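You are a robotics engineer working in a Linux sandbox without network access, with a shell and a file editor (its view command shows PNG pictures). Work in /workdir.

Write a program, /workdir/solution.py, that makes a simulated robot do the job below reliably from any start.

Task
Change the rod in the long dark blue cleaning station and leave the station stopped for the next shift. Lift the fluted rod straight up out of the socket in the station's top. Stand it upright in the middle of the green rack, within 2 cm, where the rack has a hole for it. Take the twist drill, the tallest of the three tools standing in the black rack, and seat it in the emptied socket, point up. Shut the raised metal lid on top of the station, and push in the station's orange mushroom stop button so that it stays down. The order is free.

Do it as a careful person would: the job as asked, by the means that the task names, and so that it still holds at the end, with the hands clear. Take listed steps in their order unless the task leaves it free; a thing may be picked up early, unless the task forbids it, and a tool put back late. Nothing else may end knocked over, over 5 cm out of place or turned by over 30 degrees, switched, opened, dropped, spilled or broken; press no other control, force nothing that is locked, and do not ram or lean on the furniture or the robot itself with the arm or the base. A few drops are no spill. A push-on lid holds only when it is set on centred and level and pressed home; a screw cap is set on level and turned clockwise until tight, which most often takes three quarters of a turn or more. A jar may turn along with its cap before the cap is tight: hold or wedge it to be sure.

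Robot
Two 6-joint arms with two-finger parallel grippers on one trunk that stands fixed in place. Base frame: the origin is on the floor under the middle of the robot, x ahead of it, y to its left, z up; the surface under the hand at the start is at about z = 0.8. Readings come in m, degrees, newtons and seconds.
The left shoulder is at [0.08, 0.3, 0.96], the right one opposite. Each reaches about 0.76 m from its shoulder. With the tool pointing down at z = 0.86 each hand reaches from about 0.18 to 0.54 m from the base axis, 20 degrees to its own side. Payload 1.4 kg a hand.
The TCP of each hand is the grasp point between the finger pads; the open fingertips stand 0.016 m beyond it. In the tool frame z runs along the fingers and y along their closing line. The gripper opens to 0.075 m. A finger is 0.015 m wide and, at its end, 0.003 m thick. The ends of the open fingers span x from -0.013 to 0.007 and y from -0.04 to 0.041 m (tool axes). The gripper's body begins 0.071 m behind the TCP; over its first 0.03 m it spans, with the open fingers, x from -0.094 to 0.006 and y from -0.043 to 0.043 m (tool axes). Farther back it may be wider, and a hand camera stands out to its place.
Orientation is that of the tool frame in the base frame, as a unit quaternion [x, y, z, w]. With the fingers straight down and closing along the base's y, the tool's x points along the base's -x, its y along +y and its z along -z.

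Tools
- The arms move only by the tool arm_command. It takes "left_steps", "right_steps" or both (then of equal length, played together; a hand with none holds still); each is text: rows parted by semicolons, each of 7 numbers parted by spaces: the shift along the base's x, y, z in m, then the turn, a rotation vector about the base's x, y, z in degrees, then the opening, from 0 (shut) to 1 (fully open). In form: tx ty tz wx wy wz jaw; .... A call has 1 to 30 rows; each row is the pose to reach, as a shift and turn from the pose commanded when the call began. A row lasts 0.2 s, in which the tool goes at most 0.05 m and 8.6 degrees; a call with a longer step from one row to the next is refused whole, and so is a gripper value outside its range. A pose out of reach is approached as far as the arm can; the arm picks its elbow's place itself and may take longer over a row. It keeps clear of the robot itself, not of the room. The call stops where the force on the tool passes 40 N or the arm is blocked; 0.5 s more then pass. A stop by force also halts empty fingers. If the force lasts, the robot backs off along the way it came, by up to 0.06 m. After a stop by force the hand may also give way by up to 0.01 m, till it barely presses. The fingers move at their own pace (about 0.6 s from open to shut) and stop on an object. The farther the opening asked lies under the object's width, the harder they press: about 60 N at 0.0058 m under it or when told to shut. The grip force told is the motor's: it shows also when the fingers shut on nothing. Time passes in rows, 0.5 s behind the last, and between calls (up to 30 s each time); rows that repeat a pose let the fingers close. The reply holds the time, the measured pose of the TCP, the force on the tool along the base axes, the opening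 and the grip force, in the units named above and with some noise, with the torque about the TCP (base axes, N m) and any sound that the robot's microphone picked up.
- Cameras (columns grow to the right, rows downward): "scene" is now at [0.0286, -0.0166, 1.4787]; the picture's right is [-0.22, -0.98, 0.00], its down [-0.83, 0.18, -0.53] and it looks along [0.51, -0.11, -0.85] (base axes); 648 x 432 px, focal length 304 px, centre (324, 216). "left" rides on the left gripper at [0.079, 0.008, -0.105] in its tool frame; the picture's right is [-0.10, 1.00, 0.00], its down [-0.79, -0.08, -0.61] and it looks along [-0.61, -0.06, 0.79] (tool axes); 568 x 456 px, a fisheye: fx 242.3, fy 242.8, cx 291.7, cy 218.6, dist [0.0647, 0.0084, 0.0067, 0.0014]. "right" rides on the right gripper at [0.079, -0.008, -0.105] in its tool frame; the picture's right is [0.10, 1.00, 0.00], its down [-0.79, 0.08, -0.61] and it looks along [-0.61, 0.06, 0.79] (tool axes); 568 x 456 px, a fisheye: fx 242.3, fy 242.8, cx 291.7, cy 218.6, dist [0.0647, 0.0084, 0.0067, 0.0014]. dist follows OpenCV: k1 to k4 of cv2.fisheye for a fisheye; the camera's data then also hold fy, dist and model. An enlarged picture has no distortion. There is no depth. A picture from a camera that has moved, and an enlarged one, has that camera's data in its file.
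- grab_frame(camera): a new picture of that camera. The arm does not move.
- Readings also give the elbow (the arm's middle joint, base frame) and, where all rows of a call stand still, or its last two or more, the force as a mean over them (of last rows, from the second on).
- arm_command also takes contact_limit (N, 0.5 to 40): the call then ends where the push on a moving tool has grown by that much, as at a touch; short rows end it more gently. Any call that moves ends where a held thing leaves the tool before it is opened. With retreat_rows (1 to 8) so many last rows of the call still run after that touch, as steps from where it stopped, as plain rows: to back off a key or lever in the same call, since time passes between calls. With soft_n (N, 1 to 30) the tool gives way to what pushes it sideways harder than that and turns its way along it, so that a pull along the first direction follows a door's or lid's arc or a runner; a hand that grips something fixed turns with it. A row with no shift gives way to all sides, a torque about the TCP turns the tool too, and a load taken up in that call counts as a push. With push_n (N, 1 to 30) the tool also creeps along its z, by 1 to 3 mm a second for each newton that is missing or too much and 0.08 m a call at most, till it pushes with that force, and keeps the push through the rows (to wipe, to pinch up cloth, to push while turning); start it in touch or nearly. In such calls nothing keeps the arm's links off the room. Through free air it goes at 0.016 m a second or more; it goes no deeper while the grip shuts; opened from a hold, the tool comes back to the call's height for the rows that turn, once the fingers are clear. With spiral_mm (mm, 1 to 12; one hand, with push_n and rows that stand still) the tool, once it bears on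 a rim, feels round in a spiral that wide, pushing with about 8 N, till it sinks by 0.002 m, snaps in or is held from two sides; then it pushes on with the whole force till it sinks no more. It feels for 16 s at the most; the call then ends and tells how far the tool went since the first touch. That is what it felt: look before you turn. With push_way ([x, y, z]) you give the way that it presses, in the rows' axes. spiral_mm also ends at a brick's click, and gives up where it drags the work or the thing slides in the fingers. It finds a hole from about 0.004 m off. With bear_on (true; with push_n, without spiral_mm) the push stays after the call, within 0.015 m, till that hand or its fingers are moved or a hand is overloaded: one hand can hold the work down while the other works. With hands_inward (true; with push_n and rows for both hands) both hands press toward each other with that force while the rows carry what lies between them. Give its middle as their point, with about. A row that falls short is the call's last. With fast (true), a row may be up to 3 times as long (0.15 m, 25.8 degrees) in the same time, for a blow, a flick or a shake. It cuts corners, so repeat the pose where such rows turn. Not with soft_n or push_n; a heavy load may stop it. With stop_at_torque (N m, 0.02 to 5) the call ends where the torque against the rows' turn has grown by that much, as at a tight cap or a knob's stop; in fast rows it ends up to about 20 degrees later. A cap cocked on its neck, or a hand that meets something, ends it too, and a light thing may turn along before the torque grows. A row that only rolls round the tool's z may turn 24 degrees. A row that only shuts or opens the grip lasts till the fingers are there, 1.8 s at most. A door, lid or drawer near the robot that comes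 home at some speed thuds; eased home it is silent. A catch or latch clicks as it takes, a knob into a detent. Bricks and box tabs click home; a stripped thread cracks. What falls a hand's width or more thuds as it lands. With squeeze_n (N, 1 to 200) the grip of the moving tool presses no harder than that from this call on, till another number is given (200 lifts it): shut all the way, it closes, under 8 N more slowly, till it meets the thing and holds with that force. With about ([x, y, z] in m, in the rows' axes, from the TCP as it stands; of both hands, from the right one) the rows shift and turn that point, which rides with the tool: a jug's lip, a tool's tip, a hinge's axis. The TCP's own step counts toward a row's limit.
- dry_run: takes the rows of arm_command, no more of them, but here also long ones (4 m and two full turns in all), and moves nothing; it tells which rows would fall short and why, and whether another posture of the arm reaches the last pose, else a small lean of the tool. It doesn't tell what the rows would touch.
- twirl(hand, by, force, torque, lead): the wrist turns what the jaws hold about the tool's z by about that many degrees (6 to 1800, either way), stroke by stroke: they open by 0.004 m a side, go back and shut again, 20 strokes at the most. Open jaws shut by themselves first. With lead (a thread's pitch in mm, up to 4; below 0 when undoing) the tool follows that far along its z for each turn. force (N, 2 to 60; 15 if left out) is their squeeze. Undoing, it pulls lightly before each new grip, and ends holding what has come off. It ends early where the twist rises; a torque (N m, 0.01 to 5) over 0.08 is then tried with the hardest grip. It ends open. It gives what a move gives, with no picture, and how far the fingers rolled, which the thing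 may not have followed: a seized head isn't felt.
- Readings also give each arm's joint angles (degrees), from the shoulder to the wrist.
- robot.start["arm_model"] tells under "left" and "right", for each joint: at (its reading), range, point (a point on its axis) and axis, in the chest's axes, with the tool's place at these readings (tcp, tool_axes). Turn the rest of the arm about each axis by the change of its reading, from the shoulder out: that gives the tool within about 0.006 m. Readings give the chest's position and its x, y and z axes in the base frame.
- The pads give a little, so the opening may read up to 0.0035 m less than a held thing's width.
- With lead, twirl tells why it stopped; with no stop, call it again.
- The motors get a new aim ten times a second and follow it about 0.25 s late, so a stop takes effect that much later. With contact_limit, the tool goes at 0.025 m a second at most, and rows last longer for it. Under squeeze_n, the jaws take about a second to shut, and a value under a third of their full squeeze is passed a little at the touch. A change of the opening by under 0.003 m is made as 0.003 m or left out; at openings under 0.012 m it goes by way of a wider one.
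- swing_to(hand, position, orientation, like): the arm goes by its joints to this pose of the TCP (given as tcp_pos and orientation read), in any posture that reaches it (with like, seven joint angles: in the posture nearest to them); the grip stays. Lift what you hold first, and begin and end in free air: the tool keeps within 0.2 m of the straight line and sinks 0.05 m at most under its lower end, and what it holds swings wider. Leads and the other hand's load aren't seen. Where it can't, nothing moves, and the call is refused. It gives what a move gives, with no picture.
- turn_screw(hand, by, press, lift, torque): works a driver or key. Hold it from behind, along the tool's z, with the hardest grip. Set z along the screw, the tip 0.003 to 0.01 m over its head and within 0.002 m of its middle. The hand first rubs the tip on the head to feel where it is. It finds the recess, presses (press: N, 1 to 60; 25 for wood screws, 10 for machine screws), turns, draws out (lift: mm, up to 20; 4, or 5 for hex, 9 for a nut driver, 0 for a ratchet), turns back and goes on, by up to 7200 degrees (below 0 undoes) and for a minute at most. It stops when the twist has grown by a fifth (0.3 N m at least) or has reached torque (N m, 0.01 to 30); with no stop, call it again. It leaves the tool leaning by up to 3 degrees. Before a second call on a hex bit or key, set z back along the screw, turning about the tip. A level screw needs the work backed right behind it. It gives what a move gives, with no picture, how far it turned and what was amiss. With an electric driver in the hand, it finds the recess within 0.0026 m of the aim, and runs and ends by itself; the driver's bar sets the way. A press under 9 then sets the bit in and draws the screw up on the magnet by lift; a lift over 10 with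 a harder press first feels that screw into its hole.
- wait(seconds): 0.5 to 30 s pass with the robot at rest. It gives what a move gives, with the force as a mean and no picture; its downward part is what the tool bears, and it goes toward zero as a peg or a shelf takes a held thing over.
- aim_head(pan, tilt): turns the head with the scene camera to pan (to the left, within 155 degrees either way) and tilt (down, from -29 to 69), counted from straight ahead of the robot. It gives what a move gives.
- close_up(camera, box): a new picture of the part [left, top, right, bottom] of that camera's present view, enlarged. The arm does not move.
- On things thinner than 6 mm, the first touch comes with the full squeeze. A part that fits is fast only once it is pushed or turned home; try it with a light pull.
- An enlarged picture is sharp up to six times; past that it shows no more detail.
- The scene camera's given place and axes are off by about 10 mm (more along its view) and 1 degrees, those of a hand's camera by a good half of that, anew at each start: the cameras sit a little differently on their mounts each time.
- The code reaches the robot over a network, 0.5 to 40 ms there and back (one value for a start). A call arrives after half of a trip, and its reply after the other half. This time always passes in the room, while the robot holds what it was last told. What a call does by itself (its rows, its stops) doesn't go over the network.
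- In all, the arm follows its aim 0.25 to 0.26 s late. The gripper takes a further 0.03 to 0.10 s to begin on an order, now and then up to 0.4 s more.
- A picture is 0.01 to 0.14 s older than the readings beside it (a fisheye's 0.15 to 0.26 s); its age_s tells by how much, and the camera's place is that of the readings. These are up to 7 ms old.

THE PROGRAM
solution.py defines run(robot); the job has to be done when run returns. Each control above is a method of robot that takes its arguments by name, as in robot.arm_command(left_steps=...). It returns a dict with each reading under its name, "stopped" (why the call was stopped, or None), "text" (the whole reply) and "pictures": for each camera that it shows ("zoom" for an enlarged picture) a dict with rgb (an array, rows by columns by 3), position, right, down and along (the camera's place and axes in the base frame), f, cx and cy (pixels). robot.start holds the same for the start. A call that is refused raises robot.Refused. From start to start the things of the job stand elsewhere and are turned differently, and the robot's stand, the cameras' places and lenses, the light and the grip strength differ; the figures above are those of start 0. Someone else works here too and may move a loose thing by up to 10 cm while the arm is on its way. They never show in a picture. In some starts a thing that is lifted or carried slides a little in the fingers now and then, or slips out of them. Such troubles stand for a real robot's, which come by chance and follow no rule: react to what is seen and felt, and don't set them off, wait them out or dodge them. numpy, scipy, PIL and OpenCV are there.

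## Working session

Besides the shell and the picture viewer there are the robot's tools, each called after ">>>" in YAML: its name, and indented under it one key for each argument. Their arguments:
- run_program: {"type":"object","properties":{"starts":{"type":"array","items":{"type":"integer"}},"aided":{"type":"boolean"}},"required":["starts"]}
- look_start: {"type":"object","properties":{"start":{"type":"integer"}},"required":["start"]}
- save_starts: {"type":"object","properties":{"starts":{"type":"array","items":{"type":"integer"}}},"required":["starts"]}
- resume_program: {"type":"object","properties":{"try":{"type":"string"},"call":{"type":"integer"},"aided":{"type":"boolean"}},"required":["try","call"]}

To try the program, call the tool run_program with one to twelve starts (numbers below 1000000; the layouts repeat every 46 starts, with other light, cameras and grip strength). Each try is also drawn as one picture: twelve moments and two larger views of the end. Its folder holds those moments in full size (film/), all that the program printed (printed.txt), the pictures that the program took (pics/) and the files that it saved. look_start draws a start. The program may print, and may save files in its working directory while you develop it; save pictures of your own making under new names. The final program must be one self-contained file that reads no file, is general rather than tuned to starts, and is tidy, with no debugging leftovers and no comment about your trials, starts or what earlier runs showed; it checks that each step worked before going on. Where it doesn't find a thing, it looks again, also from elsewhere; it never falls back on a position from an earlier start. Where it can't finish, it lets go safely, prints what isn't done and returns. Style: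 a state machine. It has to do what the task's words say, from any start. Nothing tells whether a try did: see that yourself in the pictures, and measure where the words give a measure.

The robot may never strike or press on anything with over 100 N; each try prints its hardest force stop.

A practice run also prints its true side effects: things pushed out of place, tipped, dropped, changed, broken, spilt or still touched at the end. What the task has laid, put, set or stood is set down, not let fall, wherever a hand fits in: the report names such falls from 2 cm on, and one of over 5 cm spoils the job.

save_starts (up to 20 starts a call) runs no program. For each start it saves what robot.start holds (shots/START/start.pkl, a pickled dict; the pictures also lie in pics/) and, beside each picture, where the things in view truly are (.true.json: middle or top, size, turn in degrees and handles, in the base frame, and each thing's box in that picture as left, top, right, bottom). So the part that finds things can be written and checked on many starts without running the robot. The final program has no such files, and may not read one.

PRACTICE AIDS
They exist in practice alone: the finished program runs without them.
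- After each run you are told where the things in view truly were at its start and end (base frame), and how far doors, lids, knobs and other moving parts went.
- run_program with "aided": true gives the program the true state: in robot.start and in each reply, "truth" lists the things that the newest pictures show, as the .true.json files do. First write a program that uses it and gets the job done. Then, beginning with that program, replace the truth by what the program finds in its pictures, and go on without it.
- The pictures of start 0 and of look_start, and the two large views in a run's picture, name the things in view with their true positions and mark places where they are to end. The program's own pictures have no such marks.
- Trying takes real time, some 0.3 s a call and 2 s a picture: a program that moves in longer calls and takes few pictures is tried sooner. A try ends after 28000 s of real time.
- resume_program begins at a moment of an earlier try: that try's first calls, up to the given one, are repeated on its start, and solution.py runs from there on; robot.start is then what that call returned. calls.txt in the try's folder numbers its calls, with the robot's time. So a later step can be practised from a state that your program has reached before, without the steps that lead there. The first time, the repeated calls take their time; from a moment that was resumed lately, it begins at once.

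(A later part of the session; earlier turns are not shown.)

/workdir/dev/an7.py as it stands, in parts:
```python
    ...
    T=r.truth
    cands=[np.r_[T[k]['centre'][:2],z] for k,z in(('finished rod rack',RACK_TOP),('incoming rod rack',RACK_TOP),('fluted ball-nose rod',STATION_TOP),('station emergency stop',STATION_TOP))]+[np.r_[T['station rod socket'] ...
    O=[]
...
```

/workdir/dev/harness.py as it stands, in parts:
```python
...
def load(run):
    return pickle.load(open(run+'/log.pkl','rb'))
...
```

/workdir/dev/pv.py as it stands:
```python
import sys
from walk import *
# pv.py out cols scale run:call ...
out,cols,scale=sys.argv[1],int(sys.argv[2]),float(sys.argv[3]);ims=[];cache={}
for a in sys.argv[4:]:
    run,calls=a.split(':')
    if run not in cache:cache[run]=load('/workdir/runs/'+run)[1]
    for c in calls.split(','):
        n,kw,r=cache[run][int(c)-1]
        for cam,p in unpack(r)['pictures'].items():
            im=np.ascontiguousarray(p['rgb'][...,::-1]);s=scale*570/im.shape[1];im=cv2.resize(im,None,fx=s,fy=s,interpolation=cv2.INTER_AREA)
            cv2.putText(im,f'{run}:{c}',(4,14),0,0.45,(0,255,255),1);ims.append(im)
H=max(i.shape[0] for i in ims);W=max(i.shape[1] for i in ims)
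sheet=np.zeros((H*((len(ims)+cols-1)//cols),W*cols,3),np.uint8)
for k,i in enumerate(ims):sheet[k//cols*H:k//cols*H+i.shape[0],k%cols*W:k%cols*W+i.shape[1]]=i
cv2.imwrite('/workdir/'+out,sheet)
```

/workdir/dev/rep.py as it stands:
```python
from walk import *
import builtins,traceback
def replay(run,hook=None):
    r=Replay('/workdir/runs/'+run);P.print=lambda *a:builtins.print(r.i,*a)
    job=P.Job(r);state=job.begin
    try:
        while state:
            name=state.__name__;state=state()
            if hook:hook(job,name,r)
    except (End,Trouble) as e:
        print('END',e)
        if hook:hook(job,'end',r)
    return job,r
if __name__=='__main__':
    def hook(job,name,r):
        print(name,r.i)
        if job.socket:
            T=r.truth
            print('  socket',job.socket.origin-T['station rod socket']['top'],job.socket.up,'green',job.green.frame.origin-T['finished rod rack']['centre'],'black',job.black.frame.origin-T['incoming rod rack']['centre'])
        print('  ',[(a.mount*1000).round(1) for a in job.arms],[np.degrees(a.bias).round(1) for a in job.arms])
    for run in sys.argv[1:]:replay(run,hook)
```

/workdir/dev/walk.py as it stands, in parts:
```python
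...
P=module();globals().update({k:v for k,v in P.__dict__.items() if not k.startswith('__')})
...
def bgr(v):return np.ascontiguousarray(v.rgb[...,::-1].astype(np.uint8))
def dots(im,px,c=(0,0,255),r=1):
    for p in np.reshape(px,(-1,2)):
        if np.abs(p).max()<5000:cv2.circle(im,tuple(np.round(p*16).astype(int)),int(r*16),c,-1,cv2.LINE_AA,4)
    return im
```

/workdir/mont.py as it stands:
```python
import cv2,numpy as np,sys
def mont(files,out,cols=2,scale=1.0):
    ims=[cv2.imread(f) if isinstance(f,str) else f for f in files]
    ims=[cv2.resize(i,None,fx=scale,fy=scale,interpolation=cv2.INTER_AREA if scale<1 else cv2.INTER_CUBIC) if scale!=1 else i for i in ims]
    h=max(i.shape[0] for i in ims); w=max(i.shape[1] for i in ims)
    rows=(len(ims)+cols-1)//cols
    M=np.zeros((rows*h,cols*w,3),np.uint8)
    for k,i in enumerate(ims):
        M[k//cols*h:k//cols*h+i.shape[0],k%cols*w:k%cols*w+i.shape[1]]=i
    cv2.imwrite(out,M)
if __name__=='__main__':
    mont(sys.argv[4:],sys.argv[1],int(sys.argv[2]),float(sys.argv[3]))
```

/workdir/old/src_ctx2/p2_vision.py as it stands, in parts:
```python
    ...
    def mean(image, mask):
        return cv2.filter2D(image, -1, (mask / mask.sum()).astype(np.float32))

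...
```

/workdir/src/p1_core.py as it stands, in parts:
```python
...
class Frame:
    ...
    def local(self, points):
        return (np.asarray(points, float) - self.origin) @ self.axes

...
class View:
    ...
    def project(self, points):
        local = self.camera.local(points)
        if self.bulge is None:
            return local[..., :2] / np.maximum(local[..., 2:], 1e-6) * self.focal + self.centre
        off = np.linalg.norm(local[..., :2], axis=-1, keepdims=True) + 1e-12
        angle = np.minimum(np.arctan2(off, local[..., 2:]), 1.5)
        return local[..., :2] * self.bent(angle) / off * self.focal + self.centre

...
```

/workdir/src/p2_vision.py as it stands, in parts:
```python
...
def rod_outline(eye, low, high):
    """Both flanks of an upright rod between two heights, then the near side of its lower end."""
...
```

View /workdir/pics/m.png

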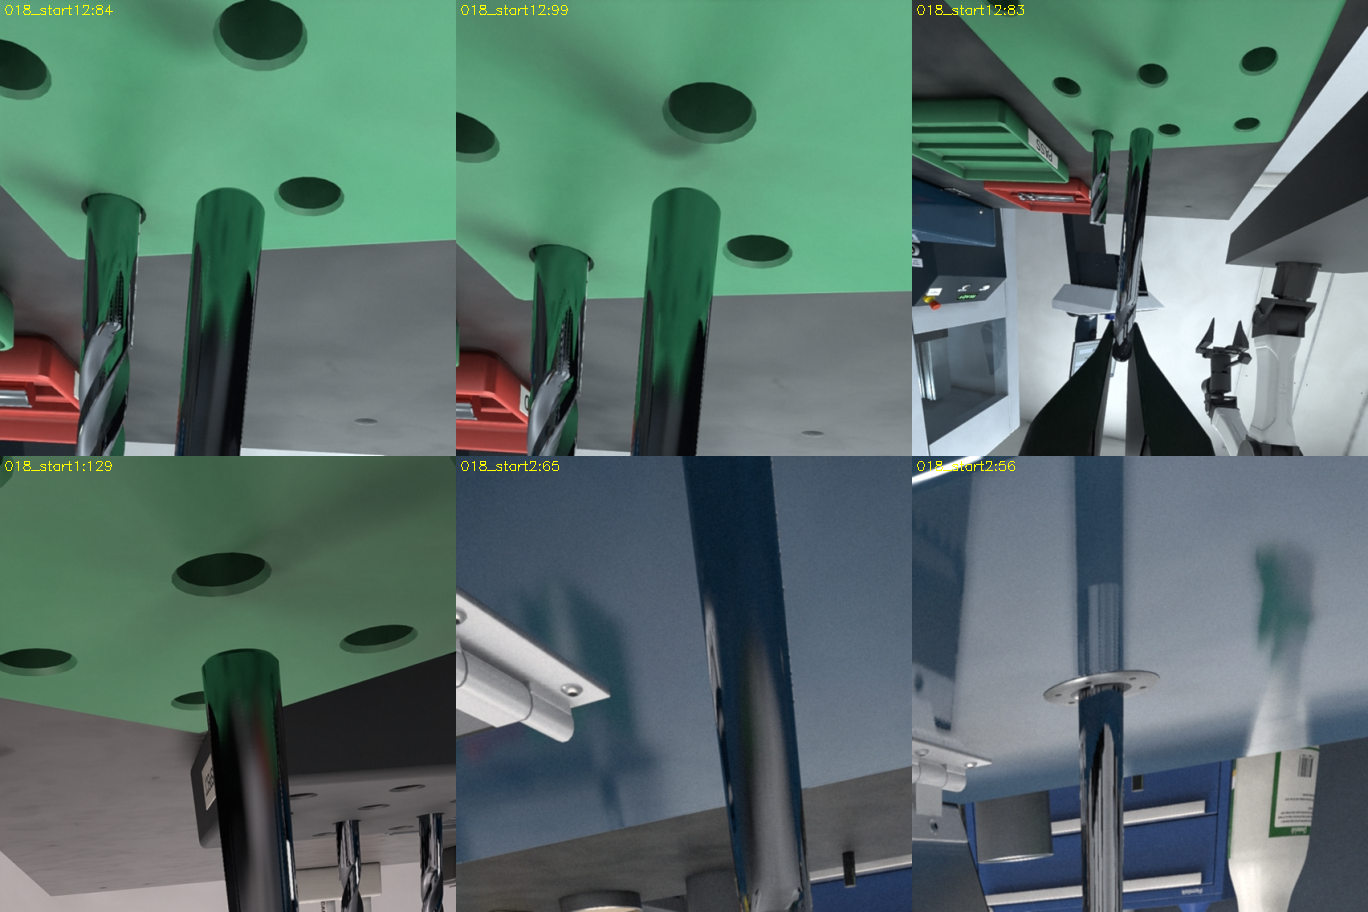

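```bash
cd /workdir/dev; cat > an13.py <<'E'
from rep import *
def hook(job,name,r):
    T=r.truth
    if job.socket.frame:
        print(name,r.i,'socket',(1000*(job.socket.frame.origin-T['station rod socket']['top'])).round(1),job.socket.frame.up.round(3),'green',(1000*(job.green.frame.origin-T['finished rod rack']['centre'])).round(0),[np.degrees(a.bias).round(1) for a in job.arms],[(a.mount*1000).round(1) for a in job.arms])
import io,contextlib
for run in sys.argv[1:]:
    b=io.StringIO()
    with contextlib.redirect_stdout(b):replay(run,hook)
    print(run);print('\n'.join(l for l in b.getvalue().splitlines() if 'DBG' not in l))
E
python3 an13.py 018_start2 018_start1 018_start12 018_start8; cat an7.py | head -60
```

```text
018_start2
survey 26 socket [-25.3   4.5  18.5] [0. 0. 1.] green [-10.  -4.   1.] [array([0., 0., 0., 0., 0., 0.]), array([0., 0., 0., 0., 0., 0.])] [array([-12.5,   1.9,   3.9]), array([ 4.3,  2.8, -0.5])]
press_button 42 socket [-25.3   4.5  18.5] [0. 0. 1.] green [-10.  -4.   1.] [array([0., 0., 0., 0., 0., 0.]), array([ 0. , -0.2, -0.1, -0.2, -0.1,  0.1])] [array([-12.5,   1.9,   3.9]), array([ 4.3,  2.8, -0.5])]
inspect 50 socket [-25.3   4.5  18.5] [0. 0. 1.] green [-9. -5. 17.] [array([ 0. ,  0.4,  0.4,  2.9,  0.7, -0.4]), array([ 0. , -0.2, -0.1, -0.2, -0.1,  0.1])] [array([-12.5,   1.9,   3.9]), array([ 4.3,  2.8, -0.5])]
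shut_lid 61 socket [-0.3 -8.1 19.1] [ 0.009 -0.014  1.   ] green [-9. -5. 17.] [array([ 0. ,  0.5,  0.4,  2.7,  0. , -1.7]), array([ 0. , -0.2, -0.1, -0.2, -0.1,  0.1])] [array([-12.5,   1.9,   3.9]), array([ 4.3,  2.8, -0.5])]
END the socket was lost from view
end 65 socket [-0.3 -8.1 19.1] [ 0.009 -0.014  1.   ] green [-9. -5. 17.] [array([ 0. ,  0.5,  0.4,  2.7,  0. , -1.7]), array([ 0. , -0.2, -0.1, -0.2, -0.1,  0.1])] [array([-12.5,   1.9,   3.9]), array([ 4.3,  2.8, -0.5])]
018_start1
survey 26 socket [-13.4  18.3  18.5] [0. 0. 1.] green [-10.  10.  21.] [array([0., 0., 0., 0., 0., 0.]), array([0., 0., 0., 0., 0., 0.])] [array([ 2.9,  1.2, -0.2]), array([-0.6, -3.3, -1.9])]
press_button 42 socket [-13.4  18.3  18.5] [0. 0. 1.] green [-10.  10.  21.] [array([0., 0., 0., 0., 0., 0.]), array([ 0. , -0.1,  0.1,  3. , -0.5,  0.7])] [array([ 2.9,  1.2, -0.2]), array([-0.6, -3.3, -1.9])]
inspect 50 socket [-13.4  18.3  18.5] [0. 0. 1.] green [13.  5. 16.] [array([ 0. ,  0.4, -0.7, -1. , -1.2,  0.7]), array([ 0. , -0.1,  0.1,  3. , -0.5,  0.7])] [array([ 2.9,  1.2, -0.2]), array([-0.6, -3.3, -1.9])]
shut_lid 61 socket [19.3  1.9 17.9] [-0.007  0.007  1.   ] green [13.  5. 16.] [array([ 0. ,  0.3, -0.6, -1.3, -1.1,  0.8]), array([ 0. , -0.1,  0.1,  3. , -0.5,  0.7])] [array([ 2.9,  1.2, -0.2]), array([-0.6, -3.3, -1.9])]
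take_rod 83 socket [16.6  5.4 18.3] [-0.004  0.004  1.   ] green [13.  5. 16.] [array([ 0. ,  0.3, -0.6, -1.3, -1.1,  0.8]), array([ 0. , -0.1,  0.1,  3. , -0.5,  0.7])] [array([ 2.9,  1.2, -0.2]), array([-0.6, -3.3, -1.9])]
stand_rod 163 socket [16.6  5.4 18.3] [-0.004  0.004  1.   ] green [13. -3. 17.] [array([ 0. ,  0.4, -0.8, -1.2, -1.1,  0.8]), array([ 0. , -0.1,  0.1,  3. , -0.5,  0.7])] [array([ 2.9,  1.2, -0.2]), array([-0.6, -3.3, -1.9])]
take_drill 178 socket [16.6  5.4 18.3] [-0.004  0.004  1.   ] green [13. -3. 17.] [array([ 0. ,  0.5, -0.8, -1.2, -1. ,  0.9]), array([ 0. , -0.1,  0.1,  3. , -0.5,  0.7])] [array([ 2.9,  1.2, -0.2]), array([-0.6, -3.3, -1.9])]
END the socket is out of reach
end 186 socket [14.7  6.3 19.4] [ 0.009 -0.004  1.   ] green [13. -3. 17.] [array([ 0. ,  0.6, -0.9, -1.3, -0.9,  1. ]), array([ 0. , -0.1,  0.1,  3. , -0.5,  0.7])] [array([ 2.9,  1.2, -0.2]), array([-0.6, -3.3, -1.9])]
018_start12
survey 26 socket [ -3.2 -11.2  18.5] [0. 0. 1.] green [ 1. -5. 20.] [array([0., 0., 0., 0., 0., 0.]), array([0., 0., 0., 0., 0., 0.])] [array([-0.3, -0.1, 14.1]), array([-3.1,  1.8,  2.9])]
press_button 40 socket [ -3.2 -11.2  18.5] [0. 0. 1.] green [ 1. -5. 20.] [array([0., 0., 0., 0., 0., 0.]), array([ 0. , -0.1,  0.1,  2. , -0.3,  0.4])] [array([-0.3, -0.1, 14.1]), array([-3.1,  1.8,  2.9])]
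inspect 46 socket [ -3.2 -11.2  18.5] [0. 0. 1.] green [-1.  1. 17.] [array([0., 0., 0., 0., 0., 0.]), array([0. , 0.2, 0.1, 1.2, 0.5, 0.8])] [array([-0.3, -0.1, 14.1]), array([-3.1,  1.8,  2.9])]
shut_lid 57 socket [ 2.8  3.  18.3] [-0.001 -0.012  1.   ] green [-1.  1. 17.] [array([0., 0., 0., 0., 0., 0.]), array([0. , 0.2, 0.1, 1. , 0.4, 0.6])] [array([-0.3, -0.1, 14.1]), array([-3.1,  1.8,  2.9])]
take_rod 77 socket [ 0.7  0.8 20. ] [ 0.004 -0.007  1.   ] green [-1.  1. 17.] [array([0., 0., 0., 0., 0., 0.]), array([0. , 0.2, 0.1, 1. , 0.4, 0.6])] [array([-0.3, -0.1, 14.1]), array([-3.1,  1.8,  2.9])]
END the hole of the green rack was not found
end 217 socket [ 0.7  0.8 20. ] [ 0.004 -0.007  1.   ] green [-1.  3. 17.] [array([0., 0., 0., 0., 0., 0.]), array([0. , 0.2, 0.1, 0.9, 0.6, 0.7])] [array([-0.3, -0.1, 14.1]), array([-3.1,  1.8,  2.9])]
018_start8
survey 28 socket [-22.3  -2.8  18.5] [0. 0. 1.] green [ 3. -2. -2.] [array([0., 0., 0., 0., 0., 0.]), array([0., 0., 0., 0., 0., 0.])] [array([-0. , -7.9, -5.6]), array([ 0.5, -6. ,  6.8])]
press_button 45 socket [-22.3  -2.8  18.5] [0. 0. 1.] green [ 3. -2. -2.] [array([0., 0., 0., 0., 0., 0.]), array([ 0. , -0.3, -0.2,  0.8,  1.3, -1.9])] [array([-0. , -7.9, -5.6]), array([ 0.5, -6. ,  6.8])]
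inspect 52 socket [-22.3  -2.8  18.5] [0. 0. 1.] green [ 6. -1. 16.] [array([ 0. , -0. ,  0. , -0.5,  0.9, -0.5]), array([ 0. , -0.3, -0.2,  0.8,  1.3, -1.9])] [array([-0. , -7.9, -5.6]), array([ 0.5, -6. ,  6.8])]
shut_lid 63 socket [ 9.4 -6.  21.3] [-0.003  0.002  1.   ] green [ 6. -1. 16.] [array([ 0. ,  0.3, -0.1, -0.7,  1.2, -0. ]), array([ 0. , -0.3, -0.2,  0.8,  1.3, -1.9])] [array([-0. , -7.9, -5.6]), array([ 0.5, -6. ,  6.8])]
take_rod 81 socket [ 8.3 -3.7 20.9] [ 0.002 -0.001  1.   ] green [ 6. -1. 16.] [array([ 0. ,  0.3, -0.1, -0.7,  1.2, -0. ]), array([ 0. , -0.3, -0.2,  0.8,  1.3, -1.9])] [array([-0. , -7.9, -5.6]), array([ 0.5, -6. ,  6.8])]
stand_rod 114 socket [ 8.3 -3.7 20.9] [ 0.002 -0.001  1.   ] green [ 7. -5. 19.] [array([ 0. ,  0.3, -0.2, -0.6,  1.3,  0. ]), array([ 0. , -0.3, -0.2,  0.8,  1.3, -1.9])] [array([-0. , -7.9, -5.6]), array([ 0.5, -6. ,  6.8])]
take_drill 129 socket [ 8.3 -3.7 20.9] [ 0.002 -0.001  1.   ] green [ 7. -5. 19.] [array([ 0. ,  0.3, -0.2, -0.7,  1.2, -0. ]), array([ 0. , -0.3, -0.2,  0.8,  1.3, -1.9])] [array([-0. , -7.9, -5.6]), array([ 0.5, -6. ,  6.8])]
seat_drill 158 socket [ 9.3 -6.9 21.2] [0.003 0.001 1.   ] green [ 7. -5. 19.] [array([ 0. ,  0.6, -0.4, -0.7,  1.1, -0.2]), array([ 0. , -0.3, -0.2,  0.8,  1.3, -1.9])] [array([-0. , -7.9, -5.6]), array([ 0.5, -6. ,  6.8])]
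finish 160 socket [ 9.3 -6.9 21.2] [0.003 0.001 1.   ] green [ 7. -5. 19.] [array([ 0. ,  0.6, -0.4, -0.7,  1.1, -0.2]), array([ 0. , -0.3, -0.2,  0.8,  1.3, -1.9])] [array([-0. , -7.9, -5.6]), array([ 0.5, -6. ,  6.8])]
from rep import *
for run in sys.argv[1:]:
    obs=[]
    orig=P.Arm.learn
    def learn(self,frame,height):
        obs.append((self,self.read(),self.tool().inverse()*frame,frame.origin.copy()));return orig(self,frame,height)
    P.Arm.learn=learn
    job,r=replay(run);P.Arm.learn=orig
    T=r.truth
    cands=[np.r_[T[k]['centre'][:2],z] for k,z in(('finished rod rack',RACK_TOP),('incoming rod rack',RACK_TOP),('fluted ball-nose rod',STATION_TOP),('station emergency stop',STATION_TOP))]+[np.r_[T['station rod socket']['top'][:2],STATION_TOP]]
    O=[]
    for a,q,h,o in obs:
        t=min(cands,key=lambda c:np.linalg.norm(c-o));f=a.tool(q)*h
        print(a.name,np.degrees(q).round(1),'raw err',(1000*(f.origin-t)).round(1),'tilt',np.degrees(f.up[:2]).round(2),'in tool',h.origin)
        if a.name=='left':O.append((a,q,h,t))
    def res(x):
        out=[]
        for a,q,h,t in O:
            f=a.tool(q+x[:6])*Frame(x[6:9],turn(x[9:12]))*h
            out+=list((f.origin-t)/0.001)+list(f.up[:2]/0.005)
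        return np.r_[out,x[:6]/np.radians(2),x[6:9]/0.003,x[9:]/0.01]
    s=least_squares(res,np.zeros(12));print(np.degrees(s.x[:6]).round(2),(1000*s.x[6:9]).round(1),np.degrees(s.x[9:]).round(2),s.fun[:-12].round(1))
```

```bash
cd /workdir/dev; python3 - <<'E'
from walk import *
st,log=load('/workdir/runs/018_start2')
for i in range(50,65):
    n,kw,r=log[i]
    print(i+1,n,{k:(v if k!='left_steps' else v.count(';')+1) for k,v in kw.items()},r.get('left_tcp_pos'),r.get('left_joint angles'),r.get('left_ft_force'),r.get('stopped'))
    t=r.get('truth') or []
    t=t['things'] if isinstance(t,dict) else t
    for x in t:
        if 'socket' in x['name'] or 'fluted' in x['name']:print('     ',x)
E
ls /workdir/runs/018_start2 /workdir/runs/018_start2/film; python3 pv.py pics/m.png 3 0.8 018_start2:53,54,56,47,50,65
```

```text
51 arm_command {'left_steps': 5} [0.311, 0.1097, 0.9865] [37.7, -12.0, 0.0, 117.6, 40.4, 90.9, -0.3] [2.2, -1.4, 1.8] None
      {'name': 'fluted ball-nose rod', 'centre': [0.742, 0.061, 0.906], 'size': [0.01, 0.01, 0.1], 'yaw': 0.0, 'tilt': 0, 'foot_top_z': [0.856, 0.956]}
      {'name': 'station rod socket', 'top': [0.742, 0.061, 0.856], 'size': [0.011, 0.011], 'yaw': 0.0}
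52 arm_command {'left_steps': 15} [0.6233, 0.1014, 1.0308] [19.6, 32.5, 0.0, 69.1, 19.4, 90.5, -0.7] [-5.5, 1.0, -0.5] None
      {'name': 'fluted ball-nose rod', 'centre': [0.742, 0.061, 0.906], 'size': [0.01, 0.01, 0.1], 'yaw': 0.0, 'tilt': 0, 'foot_top_z': [0.856, 0.956]}
      {'name': 'station rod socket', 'top': [0.742, 0.061, 0.856], 'size': [0.011, 0.011], 'yaw': 0.0}
53 close_up {'camera': 'left', 'box': [181, 0, 381, 199]} None None None None
      {'name': 'fluted ball-nose rod', 'centre': [0.742, 0.061, 0.906], 'size': [0.01, 0.01, 0.1], 'yaw': 0.0, 'tilt': 0, 'foot_top_z': [0.856, 0.956]}
      {'name': 'station rod socket', 'top': [0.742, 0.061, 0.856], 'size': [0.011, 0.011], 'yaw': 0.0}
54 close_up {'camera': 'left', 'box': [234, 29, 329, 124]} None None None None
      {'name': 'fluted ball-nose rod', 'centre': [0.742, 0.061, 0.906], 'size': [0.01, 0.01, 0.1], 'yaw': 0.0, 'tilt': 0, 'foot_top_z': [0.856, 0.956]}
      {'name': 'station rod socket', 'top': [0.742, 0.061, 0.856], 'size': [0.011, 0.011], 'yaw': 0.0}
55 arm_command {'left_steps': 7} [0.6375, 0.0566, 0.9844] [23.0, 35.3, 0.0, 98.6, -39.0, 90.1, -1.5] [1.2, -0.8, 1.7] None
      {'name': 'fluted ball-nose rod', 'centre': [0.742, 0.061, 0.906], 'size': [0.01, 0.01, 0.1], 'yaw': 0.0, 'tilt': 0, 'foot_top_z': [0.856, 0.956]}
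      {'name': 'station rod socket', 'top': [0.742, 0.061, 0.856], 'size': [0.011, 0.011], 'yaw': 0.0}
56 close_up {'camera': 'left', 'box': [285, 3, 380, 98]} None None None None
      {'name': 'fluted ball-nose rod', 'centre': [0.742, 0.061, 0.906], 'size': [0.01, 0.01, 0.1], 'yaw': 0.0, 'tilt': 0, 'foot_top_z': [0.856, 0.956]}
      {'name': 'station rod socket', 'top': [0.742, 0.061, 0.856], 'size': [0.011, 0.011], 'yaw': 0.0}
57 arm_command {'left_steps': 5} [0.6912, 0.05, 1.0077] [21.7, 44.1, 0.0, 78.1, -27.8, 90.0, -1.7] [-6.3, 1.9, -0.7] None
      {'name': 'fluted ball-nose rod', 'centre': [0.742, 0.061, 0.906], 'size': [0.01, 0.01, 0.1], 'yaw': 0.0, 'tilt': 0, 'foot_top_z': [0.856, 0.956]}
      {'name': 'station rod socket', 'top': [0.742, 0.061, 0.856], 'size': [0.011, 0.011], 'yaw': 0.0}
58 arm_command {'left_steps': 6} [0.7315, 0.0451, 1.0073] [20.9, 54.1, 0.0, 60.0, -19.7, 89.9, -1.8] [-8.7, 2.8, -0.3] None
      {'name': 'fluted ball-nose rod', 'centre': [0.742, 0.061, 0.906], 'size': [0.01, 0.01, 0.1], 'yaw': 0.0, 'tilt': 0, 'foot_top_z': [0.856, 0.956]}
      {'name': 'station rod socket', 'top': [0.742, 0.061, 0.856], 'size': [0.011, 0.011], 'yaw': 0.0}
59 arm_command {'left_steps': 8} [0.7331, -0.0056, 1.0003] [24.7, 61.4, 0.0, 47.8, -14.8, 90.8, -1.4] [-9.1, 4.1, 0.2] None
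      {'name': 'fluted ball-nose rod', 'centre': [0.742, 0.061, 0.906], 'size': [0.01, 0.01, 0.1], 'yaw': 0.0, 'tilt': 0, 'foot_top_z': [0.856, 0.956]}
      {'name': 'station rod socket', 'top': [0.742, 0.061, 0.856], 'size': [0.011, 0.011], 'yaw': 0.0}
60 arm_command {'left_steps': 6} [0.7325, -0.0381, 0.9882] [26.6, 68.0, 0.0, 37.6, -11.0, 89.3, -1.9] [-9.1, 5.4, 0.5] None
      {'name': 'fluted ball-nose rod', 'centre': [0.742, 0.061, 0.906], 'size': [0.01, 0.01, 0.1], 'yaw': 0.0, 'tilt': 0, 'foot_top_z': [0.856, 0.956]}
      {'name': 'station rod socket', 'top': [0.742, 0.061, 0.856], 'size': [0.011, 0.011], 'yaw': 0.0}
61 arm_command {'left_steps': 5} [0.6751, -0.0055, 1.0189] [26.5, 45.1, 0.0, 74.7, -26.4, 89.9, -1.6] [8.2, -5.4, 1.2] None
      {'name': 'fluted ball-nose rod', 'centre': [0.742, 0.061, 0.906], 'size': [0.01, 0.01, 0.1], 'yaw': 0.0, 'tilt': 0, 'foot_top_z': [0.856, 0.956]}
      {'name': 'station rod socket', 'top': [0.742, 0.061, 0.856], 'size': [0.011, 0.011], 'yaw': 0.0}
62 arm_command {'left_steps': 5} [0.6748, -0.0052, 1.0173] [26.5, 45.1, 0.0, 74.9, -26.4, 89.9, -1.5] [4.6, -2.8, 0.2] None
      {'name': 'fluted ball-nose rod', 'centre': [0.742, 0.061, 0.906], 'size': [0.01, 0.01, 0.1], 'yaw': 0.0, 'tilt': 0, 'foot_top_z': [0.856, 0.956]}
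      {'name': 'station rod socket', 'top': [0.742, 0.061, 0.856], 'size': [0.011, 0.011], 'yaw': 0.0}
63 arm_command {'left_steps': 13} [0.7418, 0.0515, 1.0248] [21.5, 61.7, 0.0, 33.8, 7.5, 96.4, -0.5] [-11.7, 5.0, -4.0] None
      {'name': 'fluted ball-nose rod', 'centre': [0.742, 0.061, 0.906], 'size': [0.01, 0.01, 0.1], 'yaw': 0.0, 'tilt': 0, 'foot_top_z': [0.856, 0.956]}
      {'name': 'station rod socket', 'top': [0.742, 0.061, 0.856], 'size': [0.011, 0.011], 'yaw': 0.0}
64 arm_command {'left_steps': 3} [0.7495, 0.0508, 0.9988] [21.4, 63.6, 0.0, 36.7, 1.8, 96.5, -0.6] [2.4, -2.0, 1.2] None
      {'name': 'fluted ball-nose rod', 'centre': [0.742, 0.061, 0.906], 'size': [0.01, 0.01, 0.1], 'yaw': 0.0, 'tilt': 0, 'foot_top_z': [0.856, 0.956]}
      {'name': 'station rod socket', 'top': [0.742, 0.061, 0.856], 'size': [0.011, 0.011], 'yaw': 0.0}
65 close_up {'camera': 'left', 'box': [209, 0, 307, 98]} None None None None
      {'name': 'fluted ball-nose rod', 'centre': [0.742, 0.061, 0.906], 'size': [0.01, 0.01, 0.1], 'yaw': 0.0, 'tilt': 0, 'foot_top_z': [0.856, 0.956]}
      {'name': 'station rod socket', 'top': [0.742, 0.061, 0.856], 'size': [0.011, 0.011], 'yaw': 0.0}
/workdir/runs/018_start2:
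calls.txt
dbg.txt
film
film.png
log.pkl
pics
printed.txt
prog.py
solution.py

/workdir/runs/018_start2/film:
00_0s.png
01_11s.png
02_22s.png
03_24s.png
04_26s.png
05_33s.png
06_38s.png
07_52s.png
08_69s.png
09_80s.png
10_91s.png
11_97s.png
```

View /workdir/pics/m.png

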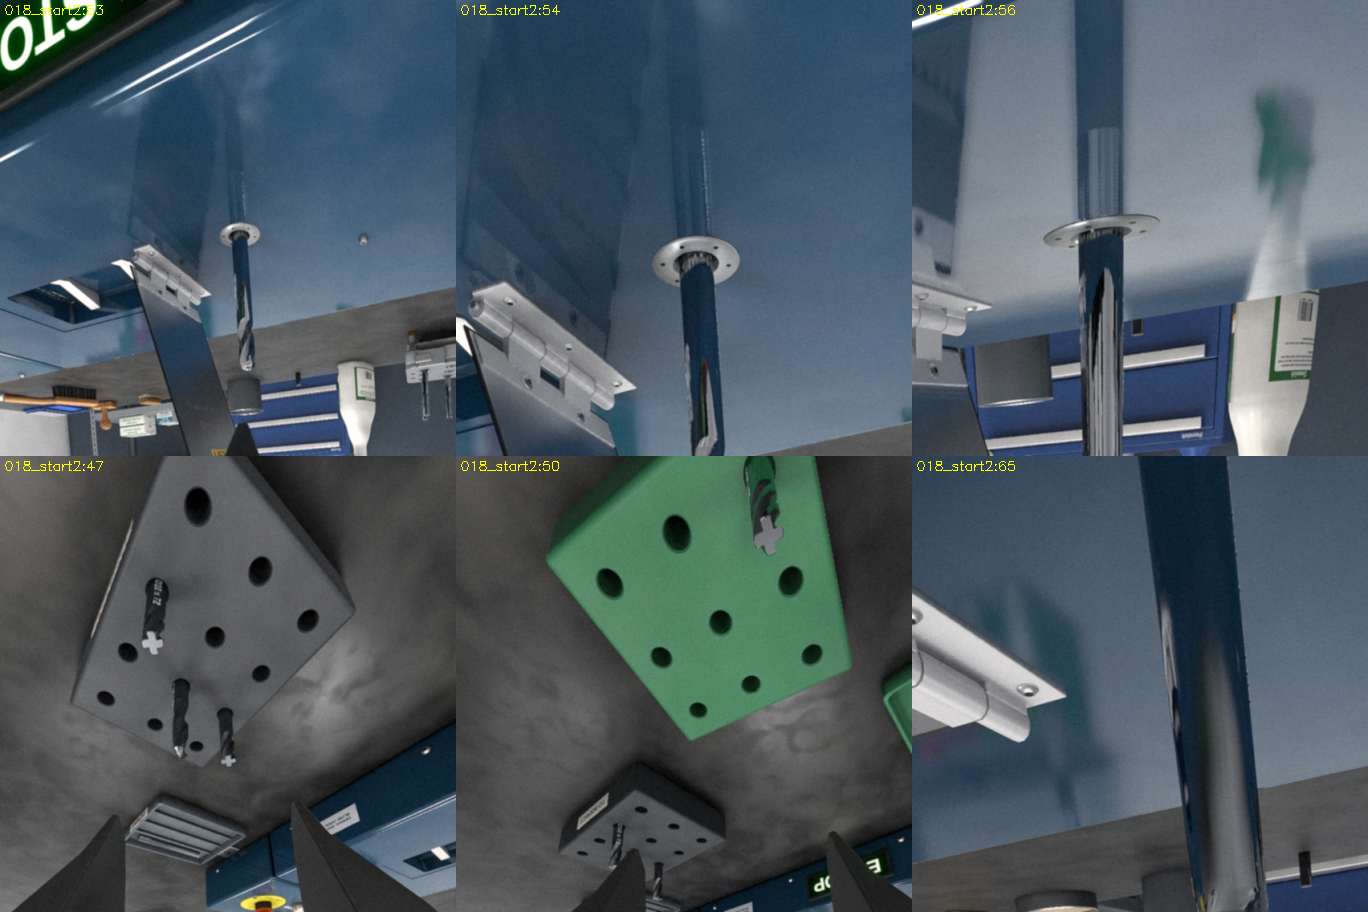

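```bash
cd /workdir/dev; cat > an14.py <<'E'
from walk import *
for run in sys.argv[1:]:
    st,log=load('/workdir/runs/'+run);T={};prev={'left':0.075,'right':0.075}
    print(run)
    for i,(n,kw,r) in enumerate([(0,0,st)]+log):
        if isinstance(r,tuple):continue
        t=r.get('truth') or [];t=t['things'] if isinstance(t,dict) else t
        for h in prev:
            w=r.get(h+'_grip_width')
            if w is None:continue
            if 0.005<w<0.013 and prev[h]>0.02:
                tcp=np.array(r[h+'_tcp_pos']);R=Rotation.from_quat(r[h+'_orientation']).as_matrix()
                for k,L in(('fluted ball-nose rod',.1),('twist drill',.089)):
                    c=[v for kk,v in T.items() if k in kk]
                    if c:
                        g=np.array(c[0]['centre'])+UP*(L/2-0.012)
                        if np.linalg.norm(g-tcp)<0.05:print('  ',i,h,k,'tcp-true',(1000*(tcp-g)).round(1),'in tool',(1000*(tcp-g)@R).round(1),'pitch',np.degrees(np.arcsin(-R[2,2])).round(1),r[h+'_joint angles'])
            prev[h]=w
        for x in t:T[x['name']]=x
E
python3 an14.py 016_start1 016_start8 017_start1 017_start8 018_start1 018_start8 018_start12; python3 - <<'E'
import pickle
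s=pickle.load(open('/workdir/shots/1/start.pkl','rb'))
import pprint;pprint.pprint(s['arm_model']['left'],width=200)
E
```

```text
016_start1
016_start8
   72 left fluted ball-nose rod tcp-true [ 8.7 -3.3 -0.2] in tool [-2.8 -3.3  8.2] pitch 20.3 [-0.7, 53.8, 0.0, 60.9, -4.4, 89.5, -0.4]
017_start1
   75 left fluted ball-nose rod tcp-true [10.7  2.2 -5.5] in tool [ 2.7  5.8 10.4] pitch 15.7 [18.4, 66.1, 0.0, 42.5, -3.0, 88.0, 0.0]
017_start8
   75 left fluted ball-nose rod tcp-true [5.3 0.3 2.2] in tool [-4.3  0.2  3.9] pitch 25.3 [-0.6, 55.5, 0.0, 53.1, 6.7, 91.1, -0.7]
018_start1
   76 left fluted ball-nose rod tcp-true [10.5  3.2 -6.7] in tool [ 4.   6.7 10.2] pitch 15.9 [18.4, 66.0, 0.0, 42.8, -3.0, 88.3, 0.0]
018_start8
   76 left fluted ball-nose rod tcp-true [ 8.4 -0.1  2.8] in tool [-6.2 -0.2  6.3] pitch 25.8 [-0.8, 57.2, 0.0, 49.3, 9.5, 90.2, -0.4]
018_start12
   72 right fluted ball-nose rod tcp-true [1.9 1.6 8.5] in tool [-8.8  1.  -0.9] pitch 20.5 [13.2, 57.4, 0.0, 51.9, 1.2, 89.1, -0.8]
{'at': [0.28, 26.54, 0.0, 92.86, 61.09, 90.43, -0.23],
 'axis': [[0.0, 0.0, -1.0], [0.0048, 1.0, 0.0], [0.0, 0.0, 0.0], [0.0048, 1.0, 0.0], [0.0048, 1.0, 0.0], [1.0, -0.0048, -0.0085], [0.0085, -0.0076, 0.9999]],
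 'point': [[0.06, 0.3, -0.0409], [0.08, 0.2999, 0.0], [0.08, 0.2999, 0.0], [0.198, 0.2993, 0.2362], [0.4409, 0.2981, 0.1682], [0.4797, 0.298, 0.0939], [0.4399, 0.2984, 0.0589]],
 'range': [[-148.0, 173.0], [-88.0, 118.0], [0.0, 0.0], [2.0, 175.0], [-88.0, 88.0], [2.0, 178.0], [-118.0, 118.0]],
 'slides': [False, False, False, False, False, False, False],
 'tcp': [0.3948, 0.2998, -0.0717],
 'tool_axes': [[-0.9999, 0.0088, 0.0086], [0.0089, 0.9999, 0.0075], [-0.0085, 0.0076, -0.9999]]}
```

```bash
cd /workdir/dev; cat > an15.py <<'E'
from rep import *
import io,contextlib
ims=[]
orig=P.fit_outline
def run_one(run,want):
    def ff(view,foot,play):
        fitted,seen=orig(view, foot, lambda eye: P.rod_outline(eye, 0.0, 0.013), P.brighter,(0.003, play, play), np.array([play, 0.003, play, 0.002, 1e-5, 1e-5]))
        n[0]+=1
        if n[0] in want:
            pts,_=P.rod_outline(fitted.local(view.camera.origin),0,0.013);px=view.project(fitted(pts));im=bgr(view)
            c=px.mean(0).astype(int);s=5;x0,y0=max(c[0]-70,0),max(c[1]-70,0);im=cv2.resize(im[y0:y0+140,x0:x0+140],None,fx=s,fy=s,interpolation=cv2.INTER_CUBIC)
            q=(px-[x0,y0]+0.5)*s-0.5
            dots(im,q[seen],(0,255,255),1.5);dots(im,q[~seen],(0,0,255),1.5);ims.append(cv2.resize(im,(700,700)))
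            sys.stderr.write(f'{run} {foot.local(fitted.origin)} {view.focal} {fitted.local(view.camera.origin)}\n')
        return keep(view,foot,play)
    n=[0];keep=P.fit_foot;P.fit_foot=ff
    with contextlib.redirect_stdout(io.StringIO()):replay(run)
    P.fit_foot=keep
run_one('018_start12',[3]);run_one('018_start1',[10])
cv2.imwrite('/workdir/pics/m.png',np.hstack(ims))
E
python3 an15.py
```

```text
018_start12 [ 0.007  -0.001  -0.0032] [946.7 946.7] [-0.1303 -0.0052  0.0586]
018_start1 [0.0003 0.0017 0.0009] [962.4 962.4] [-0.1228  0.0074  0.0341]
```

View /workdir/pics/m.png

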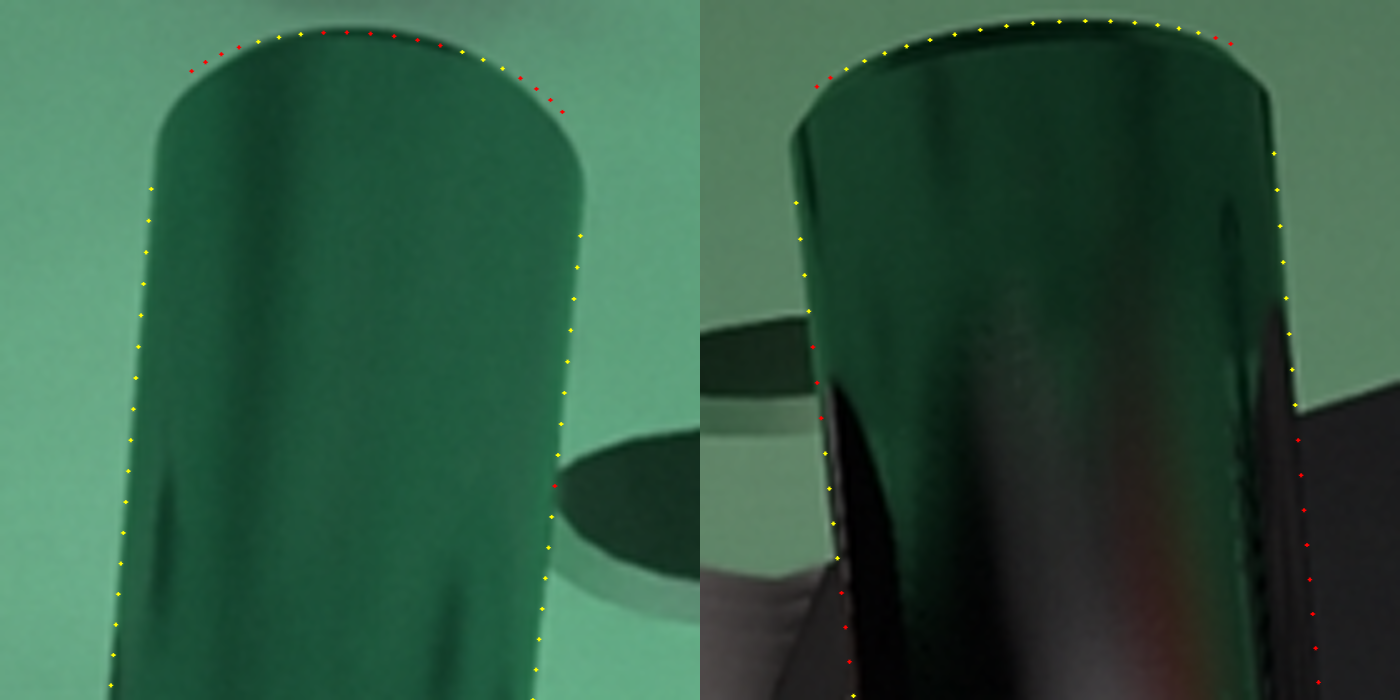

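```bash
cd /workdir/dev; cat > an16.py <<'E'
from walk import *
run=sys.argv[1];a,b=int(sys.argv[2]),int(sys.argv[3]);key=sys.argv[4]
st,log=load('/workdir/runs/'+run);last=None
for i in range(a-1,b):
    n,kw,r=log[i]
    if isinstance(r,tuple):continue
    t=r.get('truth') or [];t=t['things'] if isinstance(t,dict) else t
    s=[f"{x['name'][:8]} {x.get('centre')} tilt {x.get('tilt')} yaw {x.get('yaw')}" for x in t if any(k in x['name'] for k in key.split(','))]
    h='right' if 'right' in str(kw) else 'left'
    print(i+1,n[:5],r.get(h+'_tcp_pos'),r.get(h+'_grip_width'),r.get('stopped') or '',s if s!=last else '');last=s
E
python3 an16.py 018_start12 70 100 "fluted,finished"
```

```text
70 arm_c [0.7439, -0.1373, 0.9521] 0.0299  ['fluted b [0.742, -0.139, 0.906] tilt 0 yaw 0.0', 'finished [0.274, -0.101, 0.817] tilt 0 yaw 97.0']
71 close None None  
72 arm_c [0.7439, -0.1374, 0.9525] 0.009  
73 close None None  
74 arm_c [0.744, -0.1373, 0.9532] 0.009  ['fluted b [0.742, -0.139, 0.907] tilt 0 yaw 0.0', 'finished [0.274, -0.101, 0.817] tilt 0 yaw 97.0']
75 arm_c [0.7441, -0.1385, 0.9674] 0.009  ['fluted b [0.742, -0.139, 0.921] tilt 0 yaw 0.0', 'finished [0.274, -0.101, 0.817] tilt 0 yaw 97.0']
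76 arm_c [0.7438, -0.1377, 0.9809] 0.009  ['fluted b [0.743, -0.139, 0.934] tilt 0 yaw 0.0', 'finished [0.274, -0.101, 0.817] tilt 0 yaw 97.0']
77 arm_c [0.7391, -0.1398, 1.0279] 0.009  ['fluted b [0.737, -0.14, 0.983] tilt 1 yaw 0.0', 'finished [0.274, -0.101, 0.817] tilt 0 yaw 97.0']
78 arm_c [0.2733, -0.0952, 0.9901] 0.009  ['fluted b [0.254, -0.117, 0.954] tilt 35 yaw 30.0', 'finished [0.274, -0.101, 0.817] tilt 0 yaw 97.0']
79 grab_ None None  
80 close None None  
81 arm_c [0.2734, -0.0976, 0.9852] 0.009  ['fluted b [0.272, -0.099, 0.938] tilt 4 yaw 65.0', 'finished [0.274, -0.101, 0.817] tilt 0 yaw 97.0']
82 arm_c [0.2772, -0.1007, 0.9474] 0.009  ['fluted b [0.276, -0.101, 0.901] tilt 5 yaw 65.0', 'finished [0.274, -0.101, 0.817] tilt 0 yaw 97.0']
83 close None None  
84 close None None  
85 arm_c [0.2766, -0.0997, 0.9364] 0.009  ['fluted b [0.275, -0.1, 0.89] tilt 5 yaw 65.0', 'finished [0.274, -0.101, 0.817] tilt 0 yaw 97.0']
86 close None None  
87 close None None  
88 arm_c [0.2772, -0.0981, 0.9348] 0.009  ['fluted b [0.276, -0.098, 0.889] tilt 5 yaw 65.0', 'finished [0.274, -0.101, 0.817] tilt 0 yaw 97.0']
89 close None None  
90 close None None  
91 arm_c [0.2773, -0.0983, 0.9347] 0.009  
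92 close None None  
93 close None None  
94 arm_c [0.2787, -0.0982, 0.9392] 0.009  ['fluted b [0.278, -0.098, 0.893] tilt 6 yaw 65.0', 'finished [0.274, -0.101, 0.817] tilt 0 yaw 97.0']
95 close None None  
96 close None None  
97 arm_c [0.2773, -0.0991, 0.937] 0.009  ['fluted b [0.276, -0.099, 0.891] tilt 6 yaw 65.0', 'finished [0.274, -0.101, 0.817] tilt 0 yaw 97.0']
98 close None None  
99 close None None  
100 arm_c [0.2779, -0.0997, 0.9372] 0.009  ['fluted b [0.277, -0.099, 0.891] tilt 6 yaw 65.0', 'finished [0.274, -0.101, 0.817] tilt 0 yaw 97.0']
```

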